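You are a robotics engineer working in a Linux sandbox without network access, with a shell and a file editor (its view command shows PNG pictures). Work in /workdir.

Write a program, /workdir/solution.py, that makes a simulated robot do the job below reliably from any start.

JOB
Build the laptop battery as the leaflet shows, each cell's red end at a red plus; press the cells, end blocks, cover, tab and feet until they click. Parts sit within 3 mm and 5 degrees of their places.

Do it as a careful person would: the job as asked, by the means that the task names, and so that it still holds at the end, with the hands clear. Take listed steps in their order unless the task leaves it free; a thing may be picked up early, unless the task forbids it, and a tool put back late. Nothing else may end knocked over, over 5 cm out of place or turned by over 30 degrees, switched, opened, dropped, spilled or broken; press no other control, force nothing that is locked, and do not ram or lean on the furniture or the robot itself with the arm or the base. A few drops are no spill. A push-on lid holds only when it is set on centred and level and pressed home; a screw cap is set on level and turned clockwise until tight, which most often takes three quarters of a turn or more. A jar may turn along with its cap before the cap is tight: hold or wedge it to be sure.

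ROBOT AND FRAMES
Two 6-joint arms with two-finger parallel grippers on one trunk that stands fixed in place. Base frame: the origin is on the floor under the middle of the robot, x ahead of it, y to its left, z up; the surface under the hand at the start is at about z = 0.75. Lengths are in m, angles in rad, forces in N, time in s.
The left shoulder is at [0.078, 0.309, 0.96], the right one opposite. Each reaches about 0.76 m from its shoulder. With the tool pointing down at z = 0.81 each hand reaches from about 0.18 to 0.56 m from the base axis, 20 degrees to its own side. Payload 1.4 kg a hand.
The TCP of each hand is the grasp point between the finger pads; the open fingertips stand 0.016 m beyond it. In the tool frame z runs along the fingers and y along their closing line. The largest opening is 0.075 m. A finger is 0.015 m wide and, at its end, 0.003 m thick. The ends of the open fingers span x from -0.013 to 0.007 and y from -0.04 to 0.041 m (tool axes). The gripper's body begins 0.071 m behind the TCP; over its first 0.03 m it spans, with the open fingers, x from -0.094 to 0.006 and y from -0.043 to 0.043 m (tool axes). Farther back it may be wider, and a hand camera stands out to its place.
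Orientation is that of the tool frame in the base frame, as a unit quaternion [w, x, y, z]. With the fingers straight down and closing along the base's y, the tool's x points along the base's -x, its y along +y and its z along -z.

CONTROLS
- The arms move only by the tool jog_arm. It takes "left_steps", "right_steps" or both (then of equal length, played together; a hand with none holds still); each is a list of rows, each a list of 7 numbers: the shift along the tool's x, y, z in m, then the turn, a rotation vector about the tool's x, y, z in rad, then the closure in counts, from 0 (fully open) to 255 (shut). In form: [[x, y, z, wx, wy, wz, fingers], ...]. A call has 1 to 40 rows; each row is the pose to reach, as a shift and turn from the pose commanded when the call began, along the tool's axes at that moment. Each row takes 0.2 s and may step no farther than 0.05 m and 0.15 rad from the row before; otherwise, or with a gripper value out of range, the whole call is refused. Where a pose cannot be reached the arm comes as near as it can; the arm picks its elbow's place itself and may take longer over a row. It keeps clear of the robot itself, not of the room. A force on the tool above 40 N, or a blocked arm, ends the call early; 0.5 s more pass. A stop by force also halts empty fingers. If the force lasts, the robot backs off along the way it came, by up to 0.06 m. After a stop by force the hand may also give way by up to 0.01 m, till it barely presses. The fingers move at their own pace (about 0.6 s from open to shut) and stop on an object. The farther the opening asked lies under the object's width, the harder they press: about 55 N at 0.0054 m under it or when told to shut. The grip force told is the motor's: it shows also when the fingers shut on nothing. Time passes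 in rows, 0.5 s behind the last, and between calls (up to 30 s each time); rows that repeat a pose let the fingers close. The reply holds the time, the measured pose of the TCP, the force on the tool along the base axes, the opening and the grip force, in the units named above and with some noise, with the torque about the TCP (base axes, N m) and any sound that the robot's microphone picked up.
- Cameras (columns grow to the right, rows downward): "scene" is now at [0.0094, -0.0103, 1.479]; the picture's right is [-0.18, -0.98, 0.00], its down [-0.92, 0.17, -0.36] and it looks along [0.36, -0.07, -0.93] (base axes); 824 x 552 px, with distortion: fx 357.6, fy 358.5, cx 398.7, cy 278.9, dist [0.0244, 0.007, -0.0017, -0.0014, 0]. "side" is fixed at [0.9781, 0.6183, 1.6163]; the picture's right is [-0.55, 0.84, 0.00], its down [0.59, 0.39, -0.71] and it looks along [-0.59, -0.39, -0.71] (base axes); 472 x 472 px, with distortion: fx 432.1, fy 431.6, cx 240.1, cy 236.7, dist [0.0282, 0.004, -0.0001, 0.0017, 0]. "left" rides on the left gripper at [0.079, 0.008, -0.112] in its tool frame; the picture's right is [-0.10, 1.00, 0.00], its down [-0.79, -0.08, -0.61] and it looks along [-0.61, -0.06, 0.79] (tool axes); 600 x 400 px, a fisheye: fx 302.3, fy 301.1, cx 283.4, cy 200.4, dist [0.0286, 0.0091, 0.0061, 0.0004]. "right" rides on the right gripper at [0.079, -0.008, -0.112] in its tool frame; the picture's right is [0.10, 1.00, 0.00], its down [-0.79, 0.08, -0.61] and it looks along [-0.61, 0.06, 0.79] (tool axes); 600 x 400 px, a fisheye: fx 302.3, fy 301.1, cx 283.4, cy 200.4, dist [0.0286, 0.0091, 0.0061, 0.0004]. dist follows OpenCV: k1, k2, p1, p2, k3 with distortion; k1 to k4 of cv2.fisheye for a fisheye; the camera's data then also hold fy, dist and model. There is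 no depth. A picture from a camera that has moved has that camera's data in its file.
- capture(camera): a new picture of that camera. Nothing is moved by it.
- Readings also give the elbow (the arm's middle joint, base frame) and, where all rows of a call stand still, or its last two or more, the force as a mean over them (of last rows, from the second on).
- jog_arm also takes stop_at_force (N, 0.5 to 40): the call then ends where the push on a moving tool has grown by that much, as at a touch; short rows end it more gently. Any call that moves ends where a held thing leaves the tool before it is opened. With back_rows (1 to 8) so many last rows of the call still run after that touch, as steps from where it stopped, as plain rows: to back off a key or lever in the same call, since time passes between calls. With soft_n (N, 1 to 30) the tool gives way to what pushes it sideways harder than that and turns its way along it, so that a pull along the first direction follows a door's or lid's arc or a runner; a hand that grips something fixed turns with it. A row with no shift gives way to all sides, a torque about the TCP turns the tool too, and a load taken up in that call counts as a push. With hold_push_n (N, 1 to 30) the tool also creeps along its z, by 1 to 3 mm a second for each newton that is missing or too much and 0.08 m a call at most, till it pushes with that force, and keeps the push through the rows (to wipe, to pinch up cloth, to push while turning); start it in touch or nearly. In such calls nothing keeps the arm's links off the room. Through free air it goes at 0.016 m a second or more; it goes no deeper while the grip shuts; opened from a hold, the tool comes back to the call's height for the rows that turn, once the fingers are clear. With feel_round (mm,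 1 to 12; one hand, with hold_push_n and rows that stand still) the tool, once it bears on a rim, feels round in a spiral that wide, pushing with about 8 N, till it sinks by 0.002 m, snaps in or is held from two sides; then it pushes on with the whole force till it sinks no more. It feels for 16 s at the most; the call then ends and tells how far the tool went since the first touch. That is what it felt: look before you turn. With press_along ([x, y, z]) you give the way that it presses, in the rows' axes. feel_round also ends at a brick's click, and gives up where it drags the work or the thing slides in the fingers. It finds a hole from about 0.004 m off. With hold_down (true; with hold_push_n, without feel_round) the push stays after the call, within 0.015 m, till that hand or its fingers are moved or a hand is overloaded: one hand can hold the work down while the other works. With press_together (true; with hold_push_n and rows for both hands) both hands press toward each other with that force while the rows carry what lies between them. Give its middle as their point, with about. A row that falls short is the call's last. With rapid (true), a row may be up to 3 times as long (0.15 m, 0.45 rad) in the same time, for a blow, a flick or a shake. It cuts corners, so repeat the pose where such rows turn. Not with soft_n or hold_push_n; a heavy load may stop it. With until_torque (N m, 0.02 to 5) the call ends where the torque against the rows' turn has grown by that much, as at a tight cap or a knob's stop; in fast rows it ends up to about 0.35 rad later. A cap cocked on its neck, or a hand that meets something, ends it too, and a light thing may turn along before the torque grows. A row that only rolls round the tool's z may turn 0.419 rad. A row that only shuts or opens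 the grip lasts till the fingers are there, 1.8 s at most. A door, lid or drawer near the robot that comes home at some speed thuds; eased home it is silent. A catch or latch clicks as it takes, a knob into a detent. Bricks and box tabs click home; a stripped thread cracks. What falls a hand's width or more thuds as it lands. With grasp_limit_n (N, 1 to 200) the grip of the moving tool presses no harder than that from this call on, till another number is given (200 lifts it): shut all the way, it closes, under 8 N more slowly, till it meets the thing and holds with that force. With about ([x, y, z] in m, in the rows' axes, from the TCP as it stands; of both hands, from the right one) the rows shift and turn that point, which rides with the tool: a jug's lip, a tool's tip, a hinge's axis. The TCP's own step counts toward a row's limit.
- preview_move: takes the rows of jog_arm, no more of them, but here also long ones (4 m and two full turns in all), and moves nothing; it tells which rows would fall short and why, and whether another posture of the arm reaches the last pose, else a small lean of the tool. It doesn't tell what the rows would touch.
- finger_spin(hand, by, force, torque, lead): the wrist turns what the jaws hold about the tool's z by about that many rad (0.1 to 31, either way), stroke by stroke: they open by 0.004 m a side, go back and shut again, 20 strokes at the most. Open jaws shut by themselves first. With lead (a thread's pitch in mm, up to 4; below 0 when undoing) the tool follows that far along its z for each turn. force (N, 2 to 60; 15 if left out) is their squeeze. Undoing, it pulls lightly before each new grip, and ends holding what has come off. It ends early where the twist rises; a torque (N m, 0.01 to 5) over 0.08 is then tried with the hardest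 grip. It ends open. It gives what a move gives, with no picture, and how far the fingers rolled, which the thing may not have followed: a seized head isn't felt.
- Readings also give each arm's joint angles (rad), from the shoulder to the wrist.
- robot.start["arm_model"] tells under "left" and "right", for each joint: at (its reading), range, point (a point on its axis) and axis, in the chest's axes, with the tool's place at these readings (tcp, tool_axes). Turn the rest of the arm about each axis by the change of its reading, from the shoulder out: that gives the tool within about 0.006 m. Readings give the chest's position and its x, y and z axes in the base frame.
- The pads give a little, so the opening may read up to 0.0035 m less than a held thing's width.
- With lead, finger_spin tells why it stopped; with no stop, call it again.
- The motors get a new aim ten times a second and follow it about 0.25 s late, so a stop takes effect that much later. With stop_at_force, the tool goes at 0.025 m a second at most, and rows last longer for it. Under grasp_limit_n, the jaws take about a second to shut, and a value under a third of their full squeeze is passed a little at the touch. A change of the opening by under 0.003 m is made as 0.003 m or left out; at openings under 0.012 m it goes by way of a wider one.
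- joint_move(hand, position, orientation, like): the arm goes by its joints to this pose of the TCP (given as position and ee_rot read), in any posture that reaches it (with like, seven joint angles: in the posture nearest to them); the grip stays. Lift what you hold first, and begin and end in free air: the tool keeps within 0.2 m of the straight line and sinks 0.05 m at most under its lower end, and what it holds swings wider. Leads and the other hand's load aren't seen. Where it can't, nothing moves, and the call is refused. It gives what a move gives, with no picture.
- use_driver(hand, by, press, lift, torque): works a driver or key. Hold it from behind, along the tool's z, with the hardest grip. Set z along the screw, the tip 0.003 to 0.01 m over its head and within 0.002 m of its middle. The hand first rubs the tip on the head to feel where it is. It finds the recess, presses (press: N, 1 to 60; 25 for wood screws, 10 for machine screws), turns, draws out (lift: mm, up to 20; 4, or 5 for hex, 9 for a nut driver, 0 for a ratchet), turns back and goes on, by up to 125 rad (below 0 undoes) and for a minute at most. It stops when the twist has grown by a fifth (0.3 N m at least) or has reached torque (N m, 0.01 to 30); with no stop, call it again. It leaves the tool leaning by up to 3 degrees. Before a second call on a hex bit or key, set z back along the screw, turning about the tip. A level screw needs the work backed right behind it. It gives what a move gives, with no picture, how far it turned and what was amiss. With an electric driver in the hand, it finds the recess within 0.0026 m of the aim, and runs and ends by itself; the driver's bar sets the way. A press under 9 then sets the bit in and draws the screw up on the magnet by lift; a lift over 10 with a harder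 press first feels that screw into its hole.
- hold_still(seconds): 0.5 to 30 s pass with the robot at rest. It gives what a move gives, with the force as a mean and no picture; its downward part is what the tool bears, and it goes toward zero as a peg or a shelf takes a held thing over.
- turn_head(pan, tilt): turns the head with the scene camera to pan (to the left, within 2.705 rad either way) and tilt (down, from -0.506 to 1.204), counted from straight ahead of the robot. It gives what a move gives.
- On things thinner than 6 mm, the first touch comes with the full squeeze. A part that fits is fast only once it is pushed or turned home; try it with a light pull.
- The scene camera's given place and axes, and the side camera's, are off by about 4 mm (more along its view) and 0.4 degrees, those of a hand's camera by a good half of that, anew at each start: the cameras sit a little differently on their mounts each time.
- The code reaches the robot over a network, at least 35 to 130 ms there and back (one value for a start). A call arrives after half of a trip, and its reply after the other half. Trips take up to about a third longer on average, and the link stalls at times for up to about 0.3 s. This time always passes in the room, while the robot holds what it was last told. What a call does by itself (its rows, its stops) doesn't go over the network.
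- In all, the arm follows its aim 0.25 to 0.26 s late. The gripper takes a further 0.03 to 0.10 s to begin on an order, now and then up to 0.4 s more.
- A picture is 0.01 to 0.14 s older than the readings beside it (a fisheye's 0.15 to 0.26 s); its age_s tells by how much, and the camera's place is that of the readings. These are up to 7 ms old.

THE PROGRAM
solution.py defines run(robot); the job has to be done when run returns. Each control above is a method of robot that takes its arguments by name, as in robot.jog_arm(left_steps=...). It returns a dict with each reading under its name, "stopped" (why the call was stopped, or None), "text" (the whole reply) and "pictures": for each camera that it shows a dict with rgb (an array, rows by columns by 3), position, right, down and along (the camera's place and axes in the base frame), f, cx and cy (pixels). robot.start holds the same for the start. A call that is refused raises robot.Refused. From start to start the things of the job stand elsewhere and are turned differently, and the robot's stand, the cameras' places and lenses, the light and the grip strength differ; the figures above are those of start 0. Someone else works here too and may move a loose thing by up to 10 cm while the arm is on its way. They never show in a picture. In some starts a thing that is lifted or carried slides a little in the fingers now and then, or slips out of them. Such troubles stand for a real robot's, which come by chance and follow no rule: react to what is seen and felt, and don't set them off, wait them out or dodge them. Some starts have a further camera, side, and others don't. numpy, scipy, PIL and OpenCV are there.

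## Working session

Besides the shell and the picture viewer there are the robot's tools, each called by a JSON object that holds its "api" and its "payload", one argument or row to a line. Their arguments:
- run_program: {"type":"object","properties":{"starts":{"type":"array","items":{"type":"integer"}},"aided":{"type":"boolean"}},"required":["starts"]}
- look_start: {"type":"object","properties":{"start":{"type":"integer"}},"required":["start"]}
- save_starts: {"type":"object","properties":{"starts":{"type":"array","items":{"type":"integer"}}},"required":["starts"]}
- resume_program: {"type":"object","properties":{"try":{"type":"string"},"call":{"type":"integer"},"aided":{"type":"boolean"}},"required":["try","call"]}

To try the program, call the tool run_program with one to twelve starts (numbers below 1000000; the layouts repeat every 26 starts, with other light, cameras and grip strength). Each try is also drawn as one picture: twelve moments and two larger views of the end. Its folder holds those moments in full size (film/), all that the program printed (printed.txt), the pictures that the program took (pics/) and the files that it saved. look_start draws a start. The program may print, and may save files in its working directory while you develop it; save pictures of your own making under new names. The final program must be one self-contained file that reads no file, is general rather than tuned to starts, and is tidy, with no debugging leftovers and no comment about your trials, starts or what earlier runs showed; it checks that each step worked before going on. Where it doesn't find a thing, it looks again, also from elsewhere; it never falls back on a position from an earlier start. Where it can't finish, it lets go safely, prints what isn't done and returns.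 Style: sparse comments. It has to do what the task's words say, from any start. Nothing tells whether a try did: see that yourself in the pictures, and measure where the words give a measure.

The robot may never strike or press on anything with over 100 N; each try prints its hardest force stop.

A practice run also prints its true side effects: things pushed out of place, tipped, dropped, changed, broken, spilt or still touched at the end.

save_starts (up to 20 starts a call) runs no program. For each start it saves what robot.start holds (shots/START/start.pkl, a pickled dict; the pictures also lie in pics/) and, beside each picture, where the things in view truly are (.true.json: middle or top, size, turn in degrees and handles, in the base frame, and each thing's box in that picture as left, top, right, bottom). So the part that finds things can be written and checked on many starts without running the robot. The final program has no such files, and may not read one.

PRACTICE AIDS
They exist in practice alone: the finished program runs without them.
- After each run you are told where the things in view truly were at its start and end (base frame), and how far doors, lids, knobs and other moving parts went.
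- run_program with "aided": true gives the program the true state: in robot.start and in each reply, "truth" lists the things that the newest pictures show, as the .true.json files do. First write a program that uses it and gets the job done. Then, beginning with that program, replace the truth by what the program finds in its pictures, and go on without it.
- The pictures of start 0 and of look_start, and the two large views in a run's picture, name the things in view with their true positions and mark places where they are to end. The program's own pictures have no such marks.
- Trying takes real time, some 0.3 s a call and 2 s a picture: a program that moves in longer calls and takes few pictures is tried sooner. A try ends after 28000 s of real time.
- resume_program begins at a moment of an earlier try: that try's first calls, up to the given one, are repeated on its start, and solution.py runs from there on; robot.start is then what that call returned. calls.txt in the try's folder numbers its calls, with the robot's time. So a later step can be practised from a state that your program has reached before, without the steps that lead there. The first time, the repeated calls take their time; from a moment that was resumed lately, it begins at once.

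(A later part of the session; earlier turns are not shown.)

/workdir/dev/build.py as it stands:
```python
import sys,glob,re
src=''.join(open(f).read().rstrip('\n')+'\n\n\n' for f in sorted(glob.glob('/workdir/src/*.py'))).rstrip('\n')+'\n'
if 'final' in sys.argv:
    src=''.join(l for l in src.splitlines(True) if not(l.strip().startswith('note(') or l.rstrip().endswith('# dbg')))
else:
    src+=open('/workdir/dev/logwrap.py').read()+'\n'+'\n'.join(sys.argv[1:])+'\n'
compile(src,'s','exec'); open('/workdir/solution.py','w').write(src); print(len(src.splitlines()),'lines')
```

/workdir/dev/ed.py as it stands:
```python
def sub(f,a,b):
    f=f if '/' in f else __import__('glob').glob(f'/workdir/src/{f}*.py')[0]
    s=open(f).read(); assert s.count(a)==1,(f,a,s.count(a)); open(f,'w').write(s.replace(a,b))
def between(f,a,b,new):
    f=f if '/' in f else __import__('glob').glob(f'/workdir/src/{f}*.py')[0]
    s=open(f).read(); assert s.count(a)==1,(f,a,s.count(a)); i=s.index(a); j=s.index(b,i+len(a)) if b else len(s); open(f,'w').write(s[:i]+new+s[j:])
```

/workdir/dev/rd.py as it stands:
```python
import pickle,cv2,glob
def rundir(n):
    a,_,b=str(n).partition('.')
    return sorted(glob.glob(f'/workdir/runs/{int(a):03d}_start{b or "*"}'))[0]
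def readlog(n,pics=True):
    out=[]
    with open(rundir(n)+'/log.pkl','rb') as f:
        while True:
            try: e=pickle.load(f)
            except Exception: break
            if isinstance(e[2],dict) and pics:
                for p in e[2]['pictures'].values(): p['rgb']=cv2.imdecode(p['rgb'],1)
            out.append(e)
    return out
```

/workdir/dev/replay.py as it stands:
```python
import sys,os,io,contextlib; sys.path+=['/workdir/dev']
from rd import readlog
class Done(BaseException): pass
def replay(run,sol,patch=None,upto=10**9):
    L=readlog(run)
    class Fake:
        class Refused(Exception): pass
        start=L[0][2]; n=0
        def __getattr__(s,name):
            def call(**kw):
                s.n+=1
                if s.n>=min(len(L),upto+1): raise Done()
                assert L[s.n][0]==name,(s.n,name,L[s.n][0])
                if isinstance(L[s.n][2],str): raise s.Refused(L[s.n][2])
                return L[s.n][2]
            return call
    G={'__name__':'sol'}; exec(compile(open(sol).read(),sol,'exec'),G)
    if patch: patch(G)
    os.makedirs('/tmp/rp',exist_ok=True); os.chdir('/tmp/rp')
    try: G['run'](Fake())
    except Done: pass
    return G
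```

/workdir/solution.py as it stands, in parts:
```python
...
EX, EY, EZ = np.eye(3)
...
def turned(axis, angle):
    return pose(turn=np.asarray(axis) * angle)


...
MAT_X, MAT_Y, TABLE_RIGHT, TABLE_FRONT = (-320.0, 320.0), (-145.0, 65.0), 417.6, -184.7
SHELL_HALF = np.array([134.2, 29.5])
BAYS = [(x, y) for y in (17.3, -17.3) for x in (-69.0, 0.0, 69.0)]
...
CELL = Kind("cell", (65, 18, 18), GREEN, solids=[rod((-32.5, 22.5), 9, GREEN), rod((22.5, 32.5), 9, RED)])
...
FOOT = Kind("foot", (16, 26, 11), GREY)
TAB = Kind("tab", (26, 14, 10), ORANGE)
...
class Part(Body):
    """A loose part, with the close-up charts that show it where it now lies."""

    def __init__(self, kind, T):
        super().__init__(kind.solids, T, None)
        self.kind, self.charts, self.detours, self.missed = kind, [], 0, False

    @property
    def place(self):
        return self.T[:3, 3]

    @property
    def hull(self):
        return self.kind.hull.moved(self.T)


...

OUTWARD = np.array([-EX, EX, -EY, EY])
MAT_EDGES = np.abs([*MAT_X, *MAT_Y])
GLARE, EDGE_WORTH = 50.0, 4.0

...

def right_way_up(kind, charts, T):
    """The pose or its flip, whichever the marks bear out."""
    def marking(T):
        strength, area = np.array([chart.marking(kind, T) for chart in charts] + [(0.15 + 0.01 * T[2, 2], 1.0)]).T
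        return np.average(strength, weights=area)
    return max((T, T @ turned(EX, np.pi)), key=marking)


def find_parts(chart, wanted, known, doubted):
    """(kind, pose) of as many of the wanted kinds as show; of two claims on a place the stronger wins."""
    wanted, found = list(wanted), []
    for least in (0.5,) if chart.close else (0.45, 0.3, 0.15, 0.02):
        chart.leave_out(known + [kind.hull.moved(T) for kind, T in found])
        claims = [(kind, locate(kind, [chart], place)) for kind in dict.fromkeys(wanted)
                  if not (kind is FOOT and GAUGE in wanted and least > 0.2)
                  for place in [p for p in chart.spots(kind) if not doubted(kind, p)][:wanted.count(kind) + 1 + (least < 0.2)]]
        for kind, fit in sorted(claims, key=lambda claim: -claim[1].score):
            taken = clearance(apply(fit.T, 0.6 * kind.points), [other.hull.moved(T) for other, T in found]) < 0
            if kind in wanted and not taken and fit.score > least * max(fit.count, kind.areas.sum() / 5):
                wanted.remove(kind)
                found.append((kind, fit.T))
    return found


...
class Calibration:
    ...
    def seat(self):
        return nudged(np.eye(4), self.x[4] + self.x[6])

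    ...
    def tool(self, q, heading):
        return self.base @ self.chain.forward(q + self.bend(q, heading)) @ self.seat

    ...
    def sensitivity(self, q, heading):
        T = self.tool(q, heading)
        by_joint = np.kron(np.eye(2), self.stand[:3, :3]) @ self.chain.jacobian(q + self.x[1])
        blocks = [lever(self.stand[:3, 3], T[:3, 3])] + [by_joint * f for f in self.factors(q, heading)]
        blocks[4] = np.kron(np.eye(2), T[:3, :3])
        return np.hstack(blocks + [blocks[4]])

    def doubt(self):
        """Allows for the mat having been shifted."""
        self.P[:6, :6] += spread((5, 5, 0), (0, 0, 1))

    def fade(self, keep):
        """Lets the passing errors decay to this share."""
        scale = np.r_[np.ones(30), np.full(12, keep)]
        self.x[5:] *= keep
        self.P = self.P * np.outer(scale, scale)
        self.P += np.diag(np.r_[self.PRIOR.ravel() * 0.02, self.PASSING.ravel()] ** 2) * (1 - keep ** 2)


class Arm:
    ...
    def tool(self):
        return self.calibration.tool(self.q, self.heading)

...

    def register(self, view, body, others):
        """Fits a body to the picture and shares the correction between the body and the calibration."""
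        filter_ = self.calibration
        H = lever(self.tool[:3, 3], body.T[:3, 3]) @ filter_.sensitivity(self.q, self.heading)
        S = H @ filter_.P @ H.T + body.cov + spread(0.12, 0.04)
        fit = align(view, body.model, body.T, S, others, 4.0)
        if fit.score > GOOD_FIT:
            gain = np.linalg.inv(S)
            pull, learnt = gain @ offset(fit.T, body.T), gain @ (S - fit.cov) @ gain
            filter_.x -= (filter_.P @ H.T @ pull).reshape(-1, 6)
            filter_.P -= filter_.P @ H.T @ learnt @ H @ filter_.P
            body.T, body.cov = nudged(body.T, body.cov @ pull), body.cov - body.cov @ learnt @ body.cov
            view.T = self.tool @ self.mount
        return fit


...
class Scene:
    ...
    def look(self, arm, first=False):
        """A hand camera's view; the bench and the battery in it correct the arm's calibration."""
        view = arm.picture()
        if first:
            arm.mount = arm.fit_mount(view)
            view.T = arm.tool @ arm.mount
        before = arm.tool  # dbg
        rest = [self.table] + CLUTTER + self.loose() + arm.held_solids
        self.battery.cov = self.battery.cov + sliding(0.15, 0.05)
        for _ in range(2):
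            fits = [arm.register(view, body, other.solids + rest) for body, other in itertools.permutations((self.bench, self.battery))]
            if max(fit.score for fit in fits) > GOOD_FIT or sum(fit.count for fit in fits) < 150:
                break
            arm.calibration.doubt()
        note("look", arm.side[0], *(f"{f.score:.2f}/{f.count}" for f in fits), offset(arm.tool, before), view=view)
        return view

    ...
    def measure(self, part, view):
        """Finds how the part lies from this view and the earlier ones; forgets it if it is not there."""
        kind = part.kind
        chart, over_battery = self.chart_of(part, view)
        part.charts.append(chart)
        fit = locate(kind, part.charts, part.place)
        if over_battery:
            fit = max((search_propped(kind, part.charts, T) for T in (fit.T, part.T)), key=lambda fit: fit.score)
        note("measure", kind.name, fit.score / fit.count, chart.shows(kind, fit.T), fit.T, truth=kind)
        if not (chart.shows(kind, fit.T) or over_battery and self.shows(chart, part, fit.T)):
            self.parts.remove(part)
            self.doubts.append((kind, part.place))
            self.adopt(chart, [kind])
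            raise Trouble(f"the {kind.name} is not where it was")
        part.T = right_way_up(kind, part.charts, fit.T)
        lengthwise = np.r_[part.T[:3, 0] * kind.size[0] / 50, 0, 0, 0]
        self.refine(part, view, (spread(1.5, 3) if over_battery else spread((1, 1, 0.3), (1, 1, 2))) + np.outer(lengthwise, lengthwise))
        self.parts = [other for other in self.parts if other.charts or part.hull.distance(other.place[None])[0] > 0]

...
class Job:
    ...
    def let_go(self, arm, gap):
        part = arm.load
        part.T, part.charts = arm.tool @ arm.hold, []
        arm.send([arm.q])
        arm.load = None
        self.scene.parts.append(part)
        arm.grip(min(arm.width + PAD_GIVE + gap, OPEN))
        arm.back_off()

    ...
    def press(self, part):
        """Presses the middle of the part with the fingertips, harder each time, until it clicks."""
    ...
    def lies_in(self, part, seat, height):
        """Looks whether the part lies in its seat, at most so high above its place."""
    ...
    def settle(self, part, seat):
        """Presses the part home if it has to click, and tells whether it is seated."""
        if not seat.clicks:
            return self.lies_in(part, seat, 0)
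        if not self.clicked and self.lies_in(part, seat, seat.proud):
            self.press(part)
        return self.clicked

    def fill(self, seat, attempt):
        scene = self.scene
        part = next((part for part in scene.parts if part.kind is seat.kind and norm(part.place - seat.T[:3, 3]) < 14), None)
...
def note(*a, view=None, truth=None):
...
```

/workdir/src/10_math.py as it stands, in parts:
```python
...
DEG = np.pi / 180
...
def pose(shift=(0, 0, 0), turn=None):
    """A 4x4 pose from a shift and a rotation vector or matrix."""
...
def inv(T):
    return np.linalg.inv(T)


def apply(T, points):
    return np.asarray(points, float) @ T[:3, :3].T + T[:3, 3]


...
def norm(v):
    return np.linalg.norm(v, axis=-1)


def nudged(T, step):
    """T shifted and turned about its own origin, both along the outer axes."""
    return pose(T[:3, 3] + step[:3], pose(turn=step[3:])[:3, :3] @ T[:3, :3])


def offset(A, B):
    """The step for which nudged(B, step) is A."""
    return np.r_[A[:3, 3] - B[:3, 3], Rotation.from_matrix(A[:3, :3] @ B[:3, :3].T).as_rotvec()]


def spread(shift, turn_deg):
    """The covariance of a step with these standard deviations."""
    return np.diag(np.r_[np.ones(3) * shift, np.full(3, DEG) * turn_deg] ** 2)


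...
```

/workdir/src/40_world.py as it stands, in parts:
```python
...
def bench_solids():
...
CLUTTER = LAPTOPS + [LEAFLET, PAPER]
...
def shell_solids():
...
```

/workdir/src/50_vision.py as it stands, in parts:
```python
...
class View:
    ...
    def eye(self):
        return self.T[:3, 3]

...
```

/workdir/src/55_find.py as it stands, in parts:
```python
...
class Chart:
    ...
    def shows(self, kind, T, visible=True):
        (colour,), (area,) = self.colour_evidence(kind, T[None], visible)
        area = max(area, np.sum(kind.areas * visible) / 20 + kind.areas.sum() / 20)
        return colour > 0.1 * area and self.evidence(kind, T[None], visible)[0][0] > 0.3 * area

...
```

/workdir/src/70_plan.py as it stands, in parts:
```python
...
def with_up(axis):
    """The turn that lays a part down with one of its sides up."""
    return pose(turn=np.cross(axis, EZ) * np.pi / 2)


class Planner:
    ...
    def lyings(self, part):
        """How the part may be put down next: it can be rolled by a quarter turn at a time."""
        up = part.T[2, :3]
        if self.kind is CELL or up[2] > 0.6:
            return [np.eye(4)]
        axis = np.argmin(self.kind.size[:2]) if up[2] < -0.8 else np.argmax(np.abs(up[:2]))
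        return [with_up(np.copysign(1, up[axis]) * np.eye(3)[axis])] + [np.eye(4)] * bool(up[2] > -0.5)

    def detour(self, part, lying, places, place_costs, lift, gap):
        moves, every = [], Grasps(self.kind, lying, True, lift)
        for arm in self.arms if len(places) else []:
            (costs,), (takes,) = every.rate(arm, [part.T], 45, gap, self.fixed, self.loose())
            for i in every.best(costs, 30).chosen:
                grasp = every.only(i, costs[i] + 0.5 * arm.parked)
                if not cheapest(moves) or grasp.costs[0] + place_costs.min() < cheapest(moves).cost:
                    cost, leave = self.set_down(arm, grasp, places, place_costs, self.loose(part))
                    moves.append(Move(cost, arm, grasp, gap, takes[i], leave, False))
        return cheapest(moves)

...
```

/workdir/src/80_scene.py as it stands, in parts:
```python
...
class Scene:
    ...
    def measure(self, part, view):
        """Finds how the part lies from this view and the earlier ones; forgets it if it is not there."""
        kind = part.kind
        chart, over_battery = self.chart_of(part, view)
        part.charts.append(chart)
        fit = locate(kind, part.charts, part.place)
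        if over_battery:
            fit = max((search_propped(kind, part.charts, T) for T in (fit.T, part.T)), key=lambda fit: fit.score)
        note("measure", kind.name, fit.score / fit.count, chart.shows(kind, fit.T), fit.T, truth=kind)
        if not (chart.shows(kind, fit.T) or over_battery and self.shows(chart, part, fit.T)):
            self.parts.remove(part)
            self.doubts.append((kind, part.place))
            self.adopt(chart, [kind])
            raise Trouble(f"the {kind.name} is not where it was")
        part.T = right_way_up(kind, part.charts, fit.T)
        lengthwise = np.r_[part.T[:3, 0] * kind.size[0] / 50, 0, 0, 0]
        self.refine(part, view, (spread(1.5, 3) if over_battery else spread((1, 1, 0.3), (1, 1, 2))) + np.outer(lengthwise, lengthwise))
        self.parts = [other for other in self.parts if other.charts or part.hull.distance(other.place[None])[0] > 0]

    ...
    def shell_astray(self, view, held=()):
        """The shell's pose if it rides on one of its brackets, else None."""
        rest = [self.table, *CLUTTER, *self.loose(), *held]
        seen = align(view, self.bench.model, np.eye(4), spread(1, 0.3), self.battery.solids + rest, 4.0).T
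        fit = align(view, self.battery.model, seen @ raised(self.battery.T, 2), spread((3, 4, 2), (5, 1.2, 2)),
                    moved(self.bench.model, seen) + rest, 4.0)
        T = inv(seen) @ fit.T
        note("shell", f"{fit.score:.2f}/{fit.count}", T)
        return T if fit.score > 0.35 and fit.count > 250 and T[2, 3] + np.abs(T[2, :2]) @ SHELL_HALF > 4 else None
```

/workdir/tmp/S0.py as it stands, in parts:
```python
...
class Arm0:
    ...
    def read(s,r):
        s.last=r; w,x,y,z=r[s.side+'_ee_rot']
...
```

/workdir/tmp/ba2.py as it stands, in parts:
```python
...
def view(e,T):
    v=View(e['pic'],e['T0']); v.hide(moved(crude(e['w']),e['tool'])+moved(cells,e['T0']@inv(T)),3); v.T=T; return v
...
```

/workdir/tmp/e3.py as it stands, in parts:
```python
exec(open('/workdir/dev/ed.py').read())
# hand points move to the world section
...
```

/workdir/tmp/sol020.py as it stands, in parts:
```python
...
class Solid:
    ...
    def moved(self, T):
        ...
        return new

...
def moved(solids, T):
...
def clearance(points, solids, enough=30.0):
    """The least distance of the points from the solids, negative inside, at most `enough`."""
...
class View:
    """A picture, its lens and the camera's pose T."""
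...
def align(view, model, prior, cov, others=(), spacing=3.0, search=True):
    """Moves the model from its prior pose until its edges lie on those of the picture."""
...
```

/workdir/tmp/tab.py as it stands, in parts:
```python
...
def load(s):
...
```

```bash
cd /workdir && cat > tmp/q1.py <<'E'
exec(open('/workdir/dev/common.py').read())
import os
out=[]
for d in sorted(glob.glob('runs/02[0-5]_start*')):
    run=d[5:8]+'.'+d.split('start')[1]
    if not os.path.exists(d+'/vposes.pkl'): continue
    L=[]
    with open(d+'/log.pkl','rb') as f:
        for i in range(26):
            try: L.append(pickle.load(f))
            except Exception: break
    k=0
    with open(d+'/vposes.pkl','rb') as f:
        while k<6:
            try: n,T,h=pickle.load(f)
            except Exception: break
            if n>=len(L): break
            cam,p=list(L[n][2]['pictures'].items())[0]
            if cam=='scene': continue
            k+=1; out.append((run,n,p,T,h))
pickle.dump(out,open('tmp/calviews.pkl','wb')); print(len(out))
E
python3 tmp/q1.py; cat > tmp/q2.py <<'E'
exec(open('/workdir/dev/common.py').read())
table,*fit_=bench_solids(); world=fit_+shell_solids(); rest=[table]+CLUTTER
def mk(p,T,h):
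    v=View(dict(p,rgb=cv2.imdecode(p['rgb'],1)),T); v.hidden=np.unpackbits(h)[:v.hidden.size].reshape(v.hidden.shape); return v
def sight(v,T0,start,cov,spacing=4.0):
    v=copy.copy(v); v.T=start
    piv=pose(apply(start,(0,0,120)))
    f=align(v,moved(world,inv(piv)),piv,cov,rest,spacing)
    return inv(f.T@inv(piv))@start,f.score,f.count
rng=np.random.default_rng(1)
D=pickle.load(open('tmp/calviews.pkl','rb')); res=[]
t0=time.time()
for run,n,p,T,h in D[int(sys.argv[1])::2]:
    v=mk(p,T,h); T1,s,c=sight(v,T,T,spread(1,.3)); T2,s2,c2=sight(v,T1,T1,spread(6,1.5))
    if s2>s+.03: print('better',run,n,s,s2,offset(T2,T1)); T1,s=T2,s2
    for k in range(2):
        piv=pose(apply(T1,(0,0,0)))
        T0=nudged(T1,rng.standard_normal(6)*np.r_[9,9,7,np.array([2,2,3])*DEG])
        row=[];Tk=T0
        for cov in (spread(11,3),spread(8,2),spread(5,1)):
            Tk,sk,ck=sight(v,T0,Tk,cov); row+=[norm(apply(Tk,(0,0,150))-apply(T1,(0,0,150))),sk]
        res.append(row+[s])
        if row[-2]>1.5: print(run,n,np.array(row),round(s,2))
res=np.array(res); print((res[:,0:6:2]<1.5).mean(0),np.percentile(res[:,-1],[0,10,50]),(time.time()-t0)/len(res)/4)
E
export OMP_NUM_THREADS=1 OPENBLAS_NUM_THREADS=1; python3 tmp/q2.py 0 & python3 tmp/q2.py 1; wait
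```

```text
120
better 025.4 16 0.11556375531832916 0.6189806643496645 [-3.99 -2.59 -4.84  0.1   0.01 -0.03]
025.4 16 [2.13 0.64 1.95 0.68 1.95 0.67] 0.62
025.4 16 [1.78 0.73 1.94 0.67 1.95 0.67] 0.62
better 025.4 20 0.5513750626564786 0.7763996427637486 [-15.27  -1.13  -1.84   0.01  -0.01  -0.02]
[0.94 0.98 0.98] [0.46 0.51 0.62] 0.05691586633523305
better 025.4 18 0.37972723128547836 0.745273477077666 [-14.02  -9.37  -3.07   0.05   0.     0.  ]
[0.97 1.   1.  ] [0.47 0.51 0.65] 0.05910199185212453
```

```bash
cd /workdir && cp -r src tmp/src_025 && cat > tmp/e.py <<'E'
exec(open('/workdir/dev/ed.py').read())
between('60','    def doubt(self):','    def fade(self',"""    def restart(self, q, heading, T):
        \"\"\"Gives up its certainty and jumps to the tool's pose as seen.\"\"\"
        P, H = np.diag(np.vstack([self.PRIOR, self.PASSING]).ravel() ** 2), self.sensitivity(q, heading)
        gain = P @ H.T @ np.linalg.inv(H @ P @ H.T + spread(1.5, 0.5))
        for _ in range(2):
            self.x += (gain @ offset(T, self.tool(q, heading))).reshape(-1, 6)
        self.P = P - gain @ H @ P

""")
sub('60','    def register(self, view, body, others):',"""    def relocate(self, view, world, others):
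        \"\"\"Seeks the camera's pose far and wide, and starts the calibration anew if one fits clearly better.\"\"\"
        trial, fits = copy.copy(view), []
        for cov in (spread(0.7, 0.2), spread(11, 3), spread(8, 2), spread(5, 1)):
            pivot = pose(apply(trial.T, 120 * EZ))
            fits.append(align(trial, moved(world, inv(pivot)), pivot, cov, others, 4.0))
            trial.T = pivot @ inv(fits[-1].T) @ trial.T
        if fits[-1].count > 300 and fits[-1].score > max(fits[0].score + 0.08, 0.42):
            note("RELOCATE", *(f"{f.score:.2f}/{f.count}" for f in fits), offset(trial.T @ inv(self.mount), self.tool))
            self.calibration.restart(self.q, self.heading, trial.T @ inv(self.mount))
            view.T = self.tool @ self.mount

    def register(self, view, body, others):""")
between('80',"        for _ in range(2):\n            fits = [arm.register",'        note("look"',"""        arm.relocate(view, self.bench.solids + self.battery.solids, rest)
        fits = []  # dbg
        for body, other in itertools.permutations((self.bench, self.battery)):
            arm.register(view, body, other.solids + rest)
            fits.append(arm.last_fit)  # dbg
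""")
sub('60',"""            view.T = self.tool @ self.mount
        return fit""","""            view.T = self.tool @ self.mount
        self.last_fit = fit  # dbg""")
between('55','def right_way_up','def find_parts','''def right_way_up(part, T):
    """The pose or its flip: whichever the marks bear out, else the one whose top faces as presumed."""
    def marking(T):
        strength, area = np.array([chart.marking(part.kind, T) for chart in part.charts] + [(0.15 + 0.01 * T[:3, 2] @ part.top, 1.0)]).T
        return np.average(strength, weights=area)
    return max((T, T @ turned(EX, np.pi)), key=marking)


''')
sub('80','right_way_up(kind, part.charts, fit.T)','right_way_up(part, fit.T)')
sub('55','''OUTWARD = np.array([-EX, EX, -EY, EY])
MAT_EDGES = np.abs([*MAT_X, *MAT_Y])
''','')
sub('40','''SHELL_HALF = np''','''OUTWARD, MAT_EDGES = np.array([-EX, EX, -EY, EY]), np.abs([*MAT_X, *MAT_Y])
SHELL_HALF = np''')
sub('40','''    """A loose part, with the close-up charts that show it where it now lies."""
''','''    """A loose part, with the close-up charts that show it where it now lies.

    Its top is presumed to face up or, if it has toppled off the mat, away from the mat.
    """
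''')
sub('40','''kind, [], 0, False
''','''kind, [], 0, False
        self.top, self.presses = EZ + 0.6 * OUTWARD[np.argmax(OUTWARD @ self.place - MAT_EDGES)], 0
''')
sub('90','''        part.T, part.charts = arm.tool @ arm.hold, []
''','''        part.T, part.charts = arm.tool @ arm.hold, []
        part.top = part.T[:3, 2]
''')
sub('90','''            self.press(part)
        return self.clicked''','''            self.press(part)
            part.presses += 1
            if part.presses % 3 == 0 and part.kind in (FOOT, TAB):  # these look the same upside down, but then never click
                part.top = -part.top
        return self.clicked''')
sub('90','''        if not self.clicked and self.lies_in(part, seat, seat.proud):''','''        if not self.clicked and (part.top[2] > 0 or part.kind is CELL) and self.lies_in(part, seat, seat.proud):''')
E
python3 tmp/e.py && python3 dev/build.py && cat > tmp/r1.py <<'E'
import sys; sys.path+=['/workdir/dev']
from replay import replay
replay(sys.argv[1],'/workdir/solution.py',upto=int(sys.argv[2]))
E
python3 tmp/r1.py 25.4 22; grep -v found /tmp/rp/dbg.txt; python3 tmp/r1.py 25.3 420 2>&1 | tail -1; grep -c look /tmp/rp/dbg.txt; grep RELOC /tmp/rp/dbg.txt
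```

```text
1911 lines
calls 23 sim s 53 MB 297 real s 14 cpu s 27
4 head view 0.56 
7 RELOCATE 0.30/722 0.67/669 0.72/691 0.73/685 [-0.9 0.6 4.9 -0.0 2.5 -2.2] 
7 look l 0.71/401 0.77/299 [-0.9 0.6 4.9 -0.0 2.5 -2.2] 
9 look l 0.64/261 0.74/256 [-1.8 -0.9 -1.4 -0.2 0.4 -0.1] 
11 look l 0.68/310 0.82/905 [0.6 -0.3 0.7 0.2 -0.1 -0.1] 
16 RELOCATE 0.12/762 0.66/655 0.71/808 0.71/806 [-4.4 5.5 7.1 7.3 0.9 -1.7] 
16 look r 0.56/243 0.76/581 [-4.3 5.4 7.0 7.3 0.9 -1.8] 
18 look r 0.80/138 0.74/435 [0.6 1.3 1.6 0.4 0.1 0.1] 
20 look r 0.57/157 0.82/921 [2.4 -1.0 -0.0 -0.1 -0.4 -0.3] 
20 polarity 5.11 0.14 6 
20 ===== gauge 
22 look r 0.69/467 0.72/360 [-2.5 -0.3 -0.4 -0.1 0.2 0.2] 
22 measure gauge 1.23 True [189.2 -128.2 7.5 0.0 0.0 -176.4] TRUE [189.0 -129.4 7.0] y-177 t0
22 refine gauge 0.81/171 True [189.2 -128.2 7.4 0.2 0.1 -176.6] TRUE [189.0 -129.4 7.0] y-177 t0
22 plan left 1.73 True take [183.2 -129.7 22.3 172.5 39.9 178.5] leave [-121.5 0.1 29.0 -180.0 40.0 180.0] 
AssertionError: (41, 'jog_arm', 'joint_move')
10
7 RELOCATE 0.12/698 0.66/629 0.73/636 0.73/640 [-3.6 6.7 6.1 -4.9 -2.1 -7.2] 
16 RELOCATE 0.10/665 0.67/826 0.76/735 0.76/735 [5.5 1.6 3.6 -0.9 -2.2 -6.0] 
```

```bash
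cd /workdir && cat > tmp/e.py <<'E'
exec(open('/workdir/dev/ed.py').read())
between('70',"        axis = np.argmin(self.kind.size[:2]) if up[2]",'    def detour',"""        if up[2] < -0.8:
            return [with_up(sign * np.eye(3)[np.argmin(self.kind.size[:2])]) for sign in (1, -1)]
        axis = np.argmax(np.abs(up[:2]))
        return [with_up(np.sign(up[axis]) * np.eye(3)[axis])] + [np.eye(4)] * bool(up[2] > -0.5)

""")
sub('80',"""        if not (chart.shows(kind, fit.T) or over_battery and self.shows(chart, part, fit.T)):
""","""        buried = clearance(fit.T[None, :3, 3], self.battery.solids) < -3
        if buried or not (chart.shows(kind, fit.T) or over_battery and self.shows(chart, part, fit.T)):
""")
sub('80',"np.eye(4), spread(1, 0.3), self.battery.solids + rest, 4.0).T","np.eye(4), spread(1.5, 0.5), self.battery.solids + rest, 4.0).T")
E
python3 tmp/e.py && python3 dev/build.py; cat runs/02[345]_start*/dbg.txt | grep " shell " | tr -d '[]' | awk '{split($3,a,"/"); h=$6+sqrt($7^2)*0.515+sqrt($8^2)*2.34; if(h>2.5) print $0, h}' | head -40;  cat runs/02[345]_start*/dbg.txt | grep -c " shell "
```

```text
1914 lines
298 shell 0.75/82 0.3 -0.7 1.3 0.6 -0.4 -0.1  2.545
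343 shell 0.80/90 0.0 -0.8 1.4 1.0 -0.4 -0.2  2.851
321 shell 0.39/175 -0.3 -0.6 1.5 7.2 -0.3 -0.0  5.91
330 shell 0.66/581 0.3 -12.8 4.0 -6.8 -0.3 -1.5  8.204
339 shell 0.72/864 0.4 -12.4 3.8 -6.7 -0.2 -1.4  7.7185
346 shell 0.72/846 0.5 -12.4 3.7 -6.7 -0.2 -1.4  7.6185
353 shell 0.70/860 0.4 -12.4 3.8 -6.7 -0.2 -1.4  7.7185
360 shell 0.71/868 0.4 -12.4 3.7 -6.7 -0.2 -1.4  7.6185
367 shell 0.71/862 0.3 -12.5 3.8 -6.7 -0.3 -1.5  7.9525
327 shell 0.43/178 0.9 -3.0 1.0 -5.5 -0.8 -0.5  5.7045
244 shell 0.41/307 -1.0 -0.4 0.6 -0.7 -1.0 -0.4  3.3005
327 shell 0.62/35 -0.5 -0.1 1.9 11.0 0.0 -0.1  7.565
364 shell 0.46/178 -0.3 -0.3 1.8 4.5 -0.1 -0.0  4.3515
320 shell 0.36/153 -0.4 -0.4 1.7 3.9 -0.1 -0.1  3.9425
169 shell 0.49/401 -1.5 -0.6 0.1 -0.6 0.9 -0.0  2.515
313 shell 0.31/131 0.5 -1.0 1.5 4.6 -0.3 -0.1  4.571
124 shell 0.74/725 10.2 -1.6 0.8 -0.8 0.6 0.5  2.616
139 shell 0.77/871 8.3 -4.1 2.5 -0.8 0.2 0.6  3.38
145 shell 0.76/842 8.0 -2.4 1.7 -0.9 0.5 0.4  3.3335
151 shell 0.78/963 -1.0 -3.9 3.0 -0.8 0.3 0.5  4.114
161 shell 0.75/700 7.3 -2.1 1.6 -0.2 0.4 0.4  2.639
433 shell 0.52/574 -1.9 -6.8 8.3 0.4 -0.1 0.3  8.74
515 shell 0.46/142 -1.2 -0.5 1.6 3.8 0.2 0.0  4.025
80 shell 0.61/378 -0.4 -0.4 0.6 -0.2 0.8 0.1  2.575
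330 shell 0.46/136 0.1 -0.0 1.6 -0.3 0.5 -0.2  2.9245
337 shell 0.39/177 0.6 -1.1 1.0 3.8 -0.6 -0.4  4.361
313
```

{"api": "run_program", "payload": {
  "starts": [4,2,11,18,19,23],
  "aided": true
}}

```text
start 4: the program ran to its end; ended at 1553 s after 847 calls; force stops 2, the hardest at 51 N; side effects: none; picture: runs/026_start4/film.png
truly, at the start (base frame, m): red protection board middle [0.629, -0.16, 0.769], turned -89.0 degrees; yellow thermal cutout middle [0.578, -0.222, 0.769], turned -21.0 degrees; green round cell middle [0.396, 0.284, 0.769], turned -76.0 degrees; green round cell middle [0.418, 0.19, 0.769], turned 104.0 degrees; green round cell middle [0.452, 0.297, 0.769], turned 104.0 degrees; green round cell middle [0.475, 0.204, 0.769], turned -76.0 degrees; green round cell middle [0.54, 0.33, 0.769], turned -109.0 degrees; green round cell middle [0.531, 0.217, 0.769], turned -76.0 degrees; blue contact block middle [0.411, -0.064, 0.762], turned -104.0 degrees; white charge gauge middle [0.476, -0.178, 0.767], turned 107.0 degrees; black battery cover middle [0.461, 0.013, 0.768], turned -76.0 degrees; orange release tab middle [0.559, -0.338, 0.755], turned -18.0 degrees; grey battery foot middle [0.651, -0.004, 0.758], turned -80.0 degrees; grey battery foot middle [0.686, -0.316, 0.755], turned -133.0 degrees; battery leaflet middle [0.419, 0.605, 0.883], turned -56.0 degrees; ins key middle [0.599, 0.362, 0.774], slid to -0.0 (shut 0.0, open 0.002)
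truly, at the end (base frame, m): red protection board middle [0.549, 0.068, 0.776], turned -77.0 degrees; yellow thermal cutout middle [0.564, -0.239, 0.769], turned -47.0 degrees; green round cell middle [0.589, -0.024, 0.773], turned -77.0 degrees; green round cell middle [0.556, -0.032, 0.773], turned -77.0 degrees; green round cell middle [0.524, 0.102, 0.777], turned -77.0 degrees; green round cell middle [0.558, 0.11, 0.777], turned -77.0 degrees; green round cell middle [0.54, 0.035, 0.775], turned -77.0 degrees; green round cell middle [0.574, 0.043, 0.775], turned -77.0 degrees; blue contact block middle [0.583, -0.073, 0.773], turned -77.0 degrees; white charge gauge middle [0.53, 0.152, 0.778], turned 104.0 degrees; black battery cover middle [0.462, 0.013, 0.768], turned -76.0 degrees; orange release tab middle [0.559, -0.338, 0.755], turned -18.0 degrees; grey battery foot middle [0.651, -0.004, 0.758], turned -80.0 degrees; grey battery foot middle [0.686, -0.316, 0.755], turned -133.0 degrees; battery leaflet middle [0.419, 0.605, 0.883], turned -56.0 degrees; top key middle [0.589, 0.413, 0.774], slid to -0.0 (shut 0.0, open 0.002)
truly, parts that move: ins key slides from 0 (shut) to 2 (open) mm: -0 at the start, -0 to -0 on the way, -0 at the end; top key slides from 0 (shut) to 2 (open) mm: -0 at the start, -0 to -0 on the way, -0 at the end; brk key slides from 0 (shut) to 2 (open) mm: -0 at the start, -0 to -0 on the way, -0 at the end; f five key slides from 0 (shut) to 2 (open) mm: -0 at the start, -0 to -0 on the way, -0 at the end; louder button slides from 0 (shut) to 1 (open) mm: -0 at the start, -0 to -0 on the way, -0 at the end; quieter button slides from 0 (shut) to 1 (open) mm: -0 at the start, -0 to -0 on the way, -0 at the end; f two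 key slides from 0 (shut) to 2 (open) mm: -0 at the start, -0 to -0 on the way, -0 at the end; f one key slides from 0 (shut) to 2 (open) mm: -0 at the start, -0 to -0 on the way, -0 at the end
Trouble: something is in the way of the left hand
Trouble: the grasp of the block failed
Trouble: the contact block does not go in
Trouble: the contact block is not seated
Trouble: the shell is out of its brackets
Trouble: the cutout does not go in
Trouble: the cutout does not go in
Trouble: the cutout does not go in
Trouble: the cutout does not go in
Trouble: the cutout does not go in
Trouble: the cutout does not go in
Trouble: the cutout does not go in
Trouble: the cutout does not go in
Trouble: the cutout does not go in
Trouble: the cutout does not go in
Not done: cutout, cover, left foot, right foot, tab
calls 847 sim s 1553 MB 186 real s 1388 cpu s 107

start 2: the program ran to its end; ended at 840 s after 466 calls; force stops 0; side effects: none; picture: runs/026_start2/film.png
truly, at the start (base frame, m): red protection board middle [0.461, -0.287, 0.766], turned 68.0 degrees; yellow thermal cutout middle [0.428, -0.191, 0.769], turned 147.0 degrees; green round cell middle [0.328, 0.338, 0.769], turned -89.0 degrees; green round cell middle [0.33, 0.242, 0.769], turned 91.0 degrees; green round cell middle [0.386, 0.339, 0.769], turned 91.0 degrees; green round cell middle [0.369, 0.245, 0.769], turned -83.0 degrees; green round cell middle [0.444, 0.341, 0.769], turned -89.0 degrees; green round cell middle [0.446, 0.245, 0.769], turned -89.0 degrees; blue contact block middle [0.512, -0.178, 0.764], turned 142.0 degrees; white charge gauge middle [0.345, -0.285, 0.76], turned 63.0 degrees; black battery cover middle [0.335, 0.06, 0.768], turned -89.0 degrees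; orange release tab middle [0.266, 0.067, 0.757], turned 116.0 degrees; grey battery foot middle [0.306, -0.119, 0.765], turned -5.0 degrees; grey battery foot middle [0.377, -0.21, 0.765], turned -139.0 degrees; battery mat board middle [0.393, 0.061, 0.758], turned -89.0 degrees; grey battery shell middle [0.433, 0.062, 0.768], turned -89.0 degrees
truly, at the end (base frame, m): red protection board middle [0.433, 0.092, 0.772], turned 91.0 degrees; yellow thermal cutout middle [0.435, -0.006, 0.772], turned 91.0 degrees; green round cell middle [0.414, 0.131, 0.772], turned -90.0 degrees; green round cell middle [0.416, 0.062, 0.772], turned -89.0 degrees; green round cell middle [0.452, -0.006, 0.772], turned -89.0 degrees; green round cell middle [0.449, 0.132, 0.772], turned -90.0 degrees; green round cell middle [0.418, -0.007, 0.772], turned -89.0 degrees; green round cell middle [0.451, 0.063, 0.772], turned -89.0 degrees; blue contact block middle [0.436, -0.053, 0.773], turned 91.0 degrees; white charge gauge middle [0.431, 0.178, 0.773], turned -89.0 degrees; black battery cover middle [0.433, 0.062, 0.779], turned -89.0 degrees; orange release tab middle [0.446, 0.063, 0.79], turned -89.0 degrees; grey battery foot middle [0.431, 0.144, 0.79], turned 92.0 degrees; grey battery foot middle [0.435, -0.02, 0.79], turned -87.0 degrees; battery leaflet middle [0.418, 0.647, 0.883], turned -69.0 degrees; top key middle [0.543, 0.423, 0.774], slid to -0.0 (shut 0.0, open 0.002)
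truly, parts that move: top key slides from 0 (shut) to 2 (open) mm: -0 at the start, -0 to -0 on the way, -0 at the end; num key slides from 0 (shut) to 2 (open) mm: -0 at the start, -0 to -0 on the way, -0 at the end; scr key slides from 0 (shut) to 2 (open) mm: -0 at the start, -0 to -0 on the way, -0 at the end; f five key slides from 0 (shut) to 2 (open) mm: -0 at the start, -0 to -0 on the way, -0 at the end; f four key slides from 0 (shut) to 2 (open) mm: -0 at the start, -0 to -0 on the way, -0 at the end; louder button slides from 0 (shut) to 1 (open) mm: -0 at the start, -0 to -0 on the way, -0 at the end; quieter button slides from 0 (shut) to 1 (open) mm: -0 at the start, -0 to -0 on the way, -0 at the end; fan wheel turns from 0 (shut) to 360 (open) degrees: -0 at the start, -0 to -0 on the way, -0 at the end
Trouble: the cell 1 is not seated
Trouble: the cell 6 is not seated
The battery is built.
calls 466 sim s 840 MB 181 real s 809 cpu s 78

start 11: the program ran to its end; ended at 885 s after 477 calls; force stops 0; side effects: none; picture: runs/026_start11/film.png
truly, at the start (base frame, m): red protection board middle [0.515, -0.38, 0.759], turned -37.0 degrees; yellow thermal cutout middle [0.385, -0.248, 0.759], turned -41.0 degrees; green round cell middle [0.463, 0.278, 0.769], turned -91.0 degrees; green round cell middle [0.461, 0.182, 0.769], turned 89.0 degrees; green round cell middle [0.521, 0.277, 0.769], turned 89.0 degrees; green round cell middle [0.519, 0.181, 0.769], turned -91.0 degrees; green round cell middle [0.616, 0.273, 0.769], turned -75.0 degrees; green round cell middle [0.577, 0.18, 0.769], turned -91.0 degrees; blue contact block middle [0.616, -0.058, 0.767], turned -165.0 degrees; white charge gauge middle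 [0.495, -0.263, 0.767], turned 25.0 degrees; black battery cover middle [0.458, 0.0, 0.768], turned -91.0 degrees; orange release tab middle [0.412, -0.372, 0.755], turned -21.0 degrees; grey battery foot middle [0.379, -0.315, 0.755], turned 164.0 degrees; grey battery foot middle [0.384, -0.155, 0.755], turned 130.0 degrees; battery leaflet middle [0.571, 0.595, 0.883], turned -73.0 degrees; top key middle [0.682, 0.355, 0.774], slid to -0.0 (shut 0.0, open 0.002)
truly, at the end (base frame, m): red protection board middle [0.515, -0.38, 0.759], turned -37.0 degrees; yellow thermal cutout middle [0.385, -0.248, 0.759], turned -41.0 degrees; green round cell middle [0.576, 0.053, 0.774], turned -90.0 degrees; green round cell middle [0.461, 0.177, 0.769], turned 89.0 degrees; green round cell middle [0.502, -0.192, 0.769], turned 118.0 degrees; green round cell middle [0.577, -0.016, 0.775], turned -90.0 degrees; green round cell middle [0.618, 0.269, 0.769], turned -75.0 degrees; green round cell middle [0.519, 0.175, 0.769], turned -91.0 degrees; blue contact block middle [0.561, -0.131, 0.779], turned -89.0 degrees; white charge gauge middle [0.558, 0.1, 0.773], turned -90.0 degrees; black battery cover middle [0.457, -0.004, 0.768], turned -91.0 degrees; orange release tab middle [0.412, -0.372, 0.755], turned -21.0 degrees; grey battery foot middle [0.379, -0.315, 0.755], turned 164.0 degrees; grey battery foot middle [0.384, -0.155, 0.755], turned 130.0 degrees; battery leaflet middle [0.571, 0.595, 0.883], turned -73.0 degrees
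truly, parts that move: top key slides from 0 (shut) to 2 (open) mm: -0 at the start, -0 to -0 on the way, -0 at the end; f five key slides from 0 (shut) to 2 (open) mm: -0 at the start, -0 to -0 on the way, -0 at the end; f four key slides from 0 (shut) to 2 (open) mm: -0 at the start, -0 to -0 on the way, -0 at the end; louder button slides from 0 (shut) to 1 (open) mm: -0 at the start, -0 to -0 on the way, -0 at the end; quieter button slides from 0 (shut) to 1 (open) mm: -0 at the start, -0 to -0 on the way, -0 at the end; fan wheel turns from 0 (shut) to 360 (open) degrees: -0 at the start, -0 to -0 on the way, -0 at the end; f two key slides from 0 (shut) to 2 (open) mm: -0 at the start, -0 to -0 on the way, -0 at the end; f one key slides from 0 (shut) to 2 (open) mm: -0 at the start, -0 to -0 on the way, -0 at the end
Trouble: the gauge is not where it was
Trouble: the cell 3 is not seated
Trouble: the cell is not under the fingers
Trouble: the cell 3 is not seated
Trouble: the cell 3 does not go in
Trouble: the right arm stopped short: stopped in row 4 (right hand): the held thing left the tool; the commanded pose is now the measured one
Trouble: the cell 3 does not go in
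Trouble: the cell 3 does not go in
Trouble: the cell 3 does not go in
Trouble: the cell 3 does not go in
Trouble: the cell 3 does not go in
Not done: cell 3, cell 4, cell 5, cell 6, board, cutout, cover, left foot, right foot, tab
calls 477 sim s 885 MB 190 real s 776 cpu s 76

start 18: the program ran to its end; ended at 975 s after 530 calls; force stops 0; side effects: none; picture: runs/026_start18/film.png
truly, at the start (base frame, m): red protection board middle [0.596, -0.349, 0.759], turned -6.0 degrees; yellow thermal cutout middle [0.476, -0.369, 0.759], turned 43.0 degrees; green round cell middle [0.433, 0.283, 0.771], turned -172.0 degrees; green round cell middle [0.451, 0.169, 0.769], turned 96.0 degrees; green round cell middle [0.499, 0.27, 0.769], turned 96.0 degrees; green round cell middle [0.509, 0.175, 0.769], turned -84.0 degrees; green round cell middle [0.556, 0.306, 0.77], turned 131.0 degrees; green round cell middle [0.56, 0.236, 0.769], turned 5.0 degrees; blue contact block middle [0.636, -0.129, 0.767], turned -177.0 degrees; white charge gauge middle [0.529, -0.205, 0.767], turned 100.0 degrees; black battery cover middle [0.469, -0.012, 0.768], turned -84.0 degrees; orange release tab middle [0.534, -0.288, 0.765], turned 152.0 degrees; grey battery foot middle [0.588, -0.259, 0.765], turned 26.0 degrees; grey battery foot middle [0.412, -0.182, 0.755], turned -175.0 degrees; battery leaflet middle [0.509, 0.58, 0.883], turned -64.0 degrees
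truly, at the end (base frame, m): red protection board middle [0.596, -0.349, 0.759], turned -6.0 degrees; yellow thermal cutout middle [0.476, -0.369, 0.759], turned 43.0 degrees; green round cell middle [0.426, 0.179, 0.786], turned -82.0 degrees; green round cell middle [0.415, 0.246, 0.777], turned -82.0 degrees; green round cell middle [0.472, 0.116, 0.787], turned -79.0 degrees; green round cell middle [0.449, 0.252, 0.777], turned -81.0 degrees; green round cell middle [0.556, 0.307, 0.77], turned 131.0 degrees; green round cell middle [0.461, 0.184, 0.781], turned -81.0 degrees; blue contact block middle [0.463, 0.067, 0.79], turned 98.0 degrees; white charge gauge middle [0.425, 0.295, 0.774], turned 99.0 degrees; black battery cover middle [0.469, -0.012, 0.768], turned -84.0 degrees; orange release tab middle [0.534, -0.287, 0.765], turned 152.0 degrees; grey battery foot middle [0.588, -0.259, 0.765], turned 26.0 degrees; grey battery foot middle [0.412, -0.181, 0.755], turned -178.0 degrees; battery leaflet middle [0.509, 0.58, 0.883], turned -64.0 degrees; grey battery shell middle [0.444, 0.181, 0.777], turned -81.0 degrees
truly, parts that move: f five key slides from 0 (shut) to 2 (open) mm: -0 at the start, -0 to -0 on the way, -0 at the end; f four key slides from 0 (shut) to 2 (open) mm: -0 at the start, -0 to -0 on the way, -0 at the end; louder button slides from 0 (shut) to 1 (open) mm: -0 at the start, -0 to -0 on the way, -0 at the end; quieter button slides from 0 (shut) to 1 (open) mm: -0 at the start, -0 to -0 on the way, -0 at the end; brk key slides from 0 (shut) to 2 (open) mm: -0 at the start, -0 to -0 on the way, -0 at the end; front left heat sink screw turns from 0 (shut) to 2320 (open) degrees: 0 at the start, 0 to 0 on the way, 0 at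 the end; f two key slides from 0 (shut) to 2 (open) mm: -0 at the start, -0 to -0 on the way, -0 at the end; front right heat sink screw turns from 0 (shut) to 2320 (open) degrees: 0 at the start, 0 to 0 on the way, 0 at the end
Trouble: the grasp of the gauge failed
Trouble: the gauge is not where it was
Trouble: the right hand cannot reach
Trouble: the cell 4 is not seated
Trouble: the cell 5 is not seated
Trouble: the grasp of the cell failed
Trouble: the grasp of the cell failed
Trouble: the grasp of the cell failed
Trouble: the grasp of the cell failed
Trouble: something is in the way of the left hand
Trouble: the grasp of the cell failed
Trouble: something is in the way of the left hand
Trouble: the left hand cannot reach
Trouble: the cell is not under the fingers
Not done: cell 5, cell 6, board, cutout, cover, left foot, right foot, tab
calls 530 sim s 975 MB 199 real s 919 cpu s 94

start 19: the program ran to its end; ended at 400 s after 214 calls; force stops 0; side effects: none; picture: runs/026_start19/film.png
truly, at the start (base frame, m): red protection board middle [0.429, -0.423, 0.768], turned -89.0 degrees; yellow thermal cutout middle [0.511, -0.279, 0.769], turned -169.0 degrees; green round cell middle [0.53, 0.163, 0.771], turned 61.0 degrees; green round cell middle [0.52, 0.082, 0.769], turned 84.0 degrees; green round cell middle [0.588, 0.171, 0.769], turned 84.0 degrees; green round cell middle [0.578, 0.076, 0.769], turned -96.0 degrees; green round cell middle [0.638, 0.182, 0.771], turned -133.0 degrees; green round cell middle [0.636, 0.07, 0.769], turned -96.0 degrees; blue contact block middle [0.587, -0.444, 0.757], turned -110.0 degrees; white charge gauge middle [0.484, -0.442, 0.757], turned -119.0 degrees; black battery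 cover middle [0.502, -0.099, 0.768], turned -96.0 degrees; orange release tab middle [0.42, -0.188, 0.755], turned -128.0 degrees; grey battery foot middle [0.531, -0.386, 0.765], turned 109.0 degrees; grey battery foot middle [0.661, -0.207, 0.763], turned 126.0 degrees; battery leaflet middle [0.657, 0.47, 0.883], turned -76.0 degrees
truly, at the end (base frame, m): red protection board middle [0.427, -0.423, 0.768], turned -88.0 degrees; yellow thermal cutout middle [0.51, -0.279, 0.769], turned -169.0 degrees; green round cell middle [0.53, 0.163, 0.771], turned 61.0 degrees; green round cell middle [0.52, 0.082, 0.769], turned 84.0 degrees; green round cell middle [0.588, 0.171, 0.769], turned 84.0 degrees; green round cell middle [0.599, 0.072, 0.769], turned -96.0 degrees; green round cell middle [0.638, 0.181, 0.771], turned -133.0 degrees; green round cell middle [0.635, 0.07, 0.769], turned -96.0 degrees; blue contact block middle [0.587, -0.225, 0.773], turned -95.0 degrees; white charge gauge middle [0.611, 0.005, 0.773], turned -96.0 degrees; black battery cover middle [0.501, -0.099, 0.768], turned -96.0 degrees; orange release tab middle [0.42, -0.188, 0.755], turned -128.0 degrees; grey battery foot middle [0.529, -0.386, 0.765], turned 109.0 degrees; grey battery foot middle [0.661, -0.207, 0.762], turned 129.0 degrees; louder button middle [0.724, 0.055, 0.775], slid to -0.0 (shut 0.0, open 0.001); quieter button middle [0.726, 0.069, 0.775], slid to -0.0 (shut 0.0, open 0.001)
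truly, parts that move: power button slides from 0 (shut) to 1 (open) mm: -0 at the start, -0 to -0 on the way, -0 at the end; f five key slides from 0 (shut) to 2 (open) mm: -0 at the start, -0 to -0 on the way, -0 at the end; louder button slides from 0 (shut) to 1 (open) mm: -0 at the start, -0 to -0 on the way, -0 at the end; quieter button slides from 0 (shut) to 1 (open) mm: -0 at the start, -0 to -0 on the way, -0 at the end; fan wheel turns from 0 (shut) to 360 (open) degrees: -0 at the start, -0 to -0 on the way, -0 at the end; front right heat sink screw turns from 0 (shut) to 2320 (open) degrees: 0 at the start, 0 to 0 on the way, 0 at the end; f two key slides from 0 (shut) to 2 (open) mm: -0 at the start, -0 to -0 on the way, -0 at the end; f one key slides from 0 (shut) to 2 (open) mm: -0 at the start, -0 to -0 on the way, -0 at the end
Trouble: the gauge is not under the fingers
Trouble: the gauge is not where it was
Trouble: the right hand cannot reach
Trouble: the contact block does not go in
Trouble: the right arm stopped short: stopped in row 4 (right hand): the held thing left the tool; the commanded pose is now the measured one
Trouble: something is in the way of the right hand
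Trouble: the right hand cannot reach
Trouble: the right hand cannot reach
Trouble: the right hand cannot reach
Trouble: the right hand cannot reach
Trouble: the right hand cannot reach
Trouble: the right hand cannot reach
Trouble: the right hand cannot reach
Trouble: the right hand cannot reach
Trouble: the right hand cannot reach
Trouble: the right hand cannot reach
Trouble: the right hand cannot reach
Not done: cell 1, cell 2, cell 3, cell 4, cell 5, cell 6, board, cutout, cover, left foot, right foot, tab
calls 214 sim s 400 MB 153 real s 429 cpu s 37

start 23: the program ran to its end; ended at 1142 s after 602 calls; force stops 1, the hardest at 47 N; side effects: none; picture: runs/026_start23/film.png
truly, at the start (base frame, m): red protection board middle [0.468, -0.092, 0.769], turned 18.0 degrees; yellow thermal cutout middle [0.492, -0.276, 0.759], turned 154.0 degrees; green round cell middle [0.442, 0.367, 0.769], turned -85.0 degrees; green round cell middle [0.41, 0.278, 0.769], turned -10.0 degrees; green round cell middle [0.499, 0.371, 0.769], turned 95.0 degrees; green round cell middle [0.507, 0.275, 0.769], turned -85.0 degrees; green round cell middle [0.557, 0.376, 0.769], turned -85.0 degrees; green round cell middle [0.565, 0.28, 0.769], turned -85.0 degrees; blue contact block middle [0.452, -0.226, 0.767], turned 107.0 degrees; white charge gauge middle [0.537, -0.263, 0.757], turned -8.0 degrees; black battery cover middle [0.464, 0.09, 0.768], turned -85.0 degrees; orange release tab middle [0.431, -0.148, 0.763], turned 45.0 degrees; grey battery foot middle [0.652, 0.009, 0.758], turned -54.0 degrees; grey battery foot middle [0.584, -0.282, 0.755], turned 83.0 degrees; battery leaflet middle [0.517, 0.688, 0.883], turned -67.0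 degrees
truly, at the end (base frame, m): red protection board middle [0.559, 0.127, 0.772], turned -85.0 degrees; yellow thermal cutout middle [0.567, 0.03, 0.772], turned 95.0 degrees; green round cell middle [0.55, 0.028, 0.772], turned -86.0 degrees; green round cell middle [0.539, 0.165, 0.772], turned -86.0 degrees; green round cell middle [0.579, 0.099, 0.772], turned -87.0 degrees; green round cell middle [0.573, 0.168, 0.772], turned -86.0 degrees; green round cell middle [0.544, 0.096, 0.772], turned -87.0 degrees; green round cell middle [0.584, 0.03, 0.772], turned -86.0 degrees; blue contact block middle [0.571, -0.017, 0.773], turned 95.0 degrees; white charge gauge middle [0.552, 0.213, 0.773], turned 96.0 degrees; black battery cover middle [0.561, 0.098, 0.779], turned -86.0 degrees; orange release tab middle [0.574, 0.099, 0.79], turned 94.0 degrees; grey battery foot middle [0.568, 0.016, 0.79], turned -86.0 degrees; grey battery foot middle [0.555, 0.179, 0.79], turned -85.0 degrees; battery leaflet middle [0.517, 0.688, 0.883], turned -67.0 degrees
truly, parts that move: f five key slides from 0 (shut) to 2 (open) mm: -0 at the start, -0 to -0 on the way, -0 at the end; f four key slides from 0 (shut) to 2 (open) mm: -0 at the start, -0 to -0 on the way, -0 at the end; louder button slides from 0 (shut) to 1 (open) mm: -0 at the start, -0 to -0 on the way, -0 at the end; quieter button slides from 0 (shut) to 1 (open) mm: -0 at the start, -0 to -0 on the way, -0 at the end; fan wheel turns from 0 (shut) to 360 (open) degrees: -0 at the start, -0 to -0 on the way, -0 at the end; f two key slides from 0 (shut) to 2 (open) mm: -0 at the start, -0 to -0 on the way, -0 at the end; f one key slides from 0 (shut) to 2 (open) mm: -0 at the start, -0 to -0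 on the way, -0 at the end; mute button slides from 0 (shut) to 1 (open) mm: -0 at the start, -0 to -0 on the way, -0 at the end
Trouble: the left arm stopped short: stopped in row 7 (left hand): the held thing left the tool; the commanded pose is now the measured one
Trouble: the foot is not where it was
Trouble: the right foot is not seated
Trouble: the right foot is not seated
Trouble: the right foot does not go in
The battery is built.
calls 602 sim s 1142 MB 174 real s 1078 cpu s 105
```

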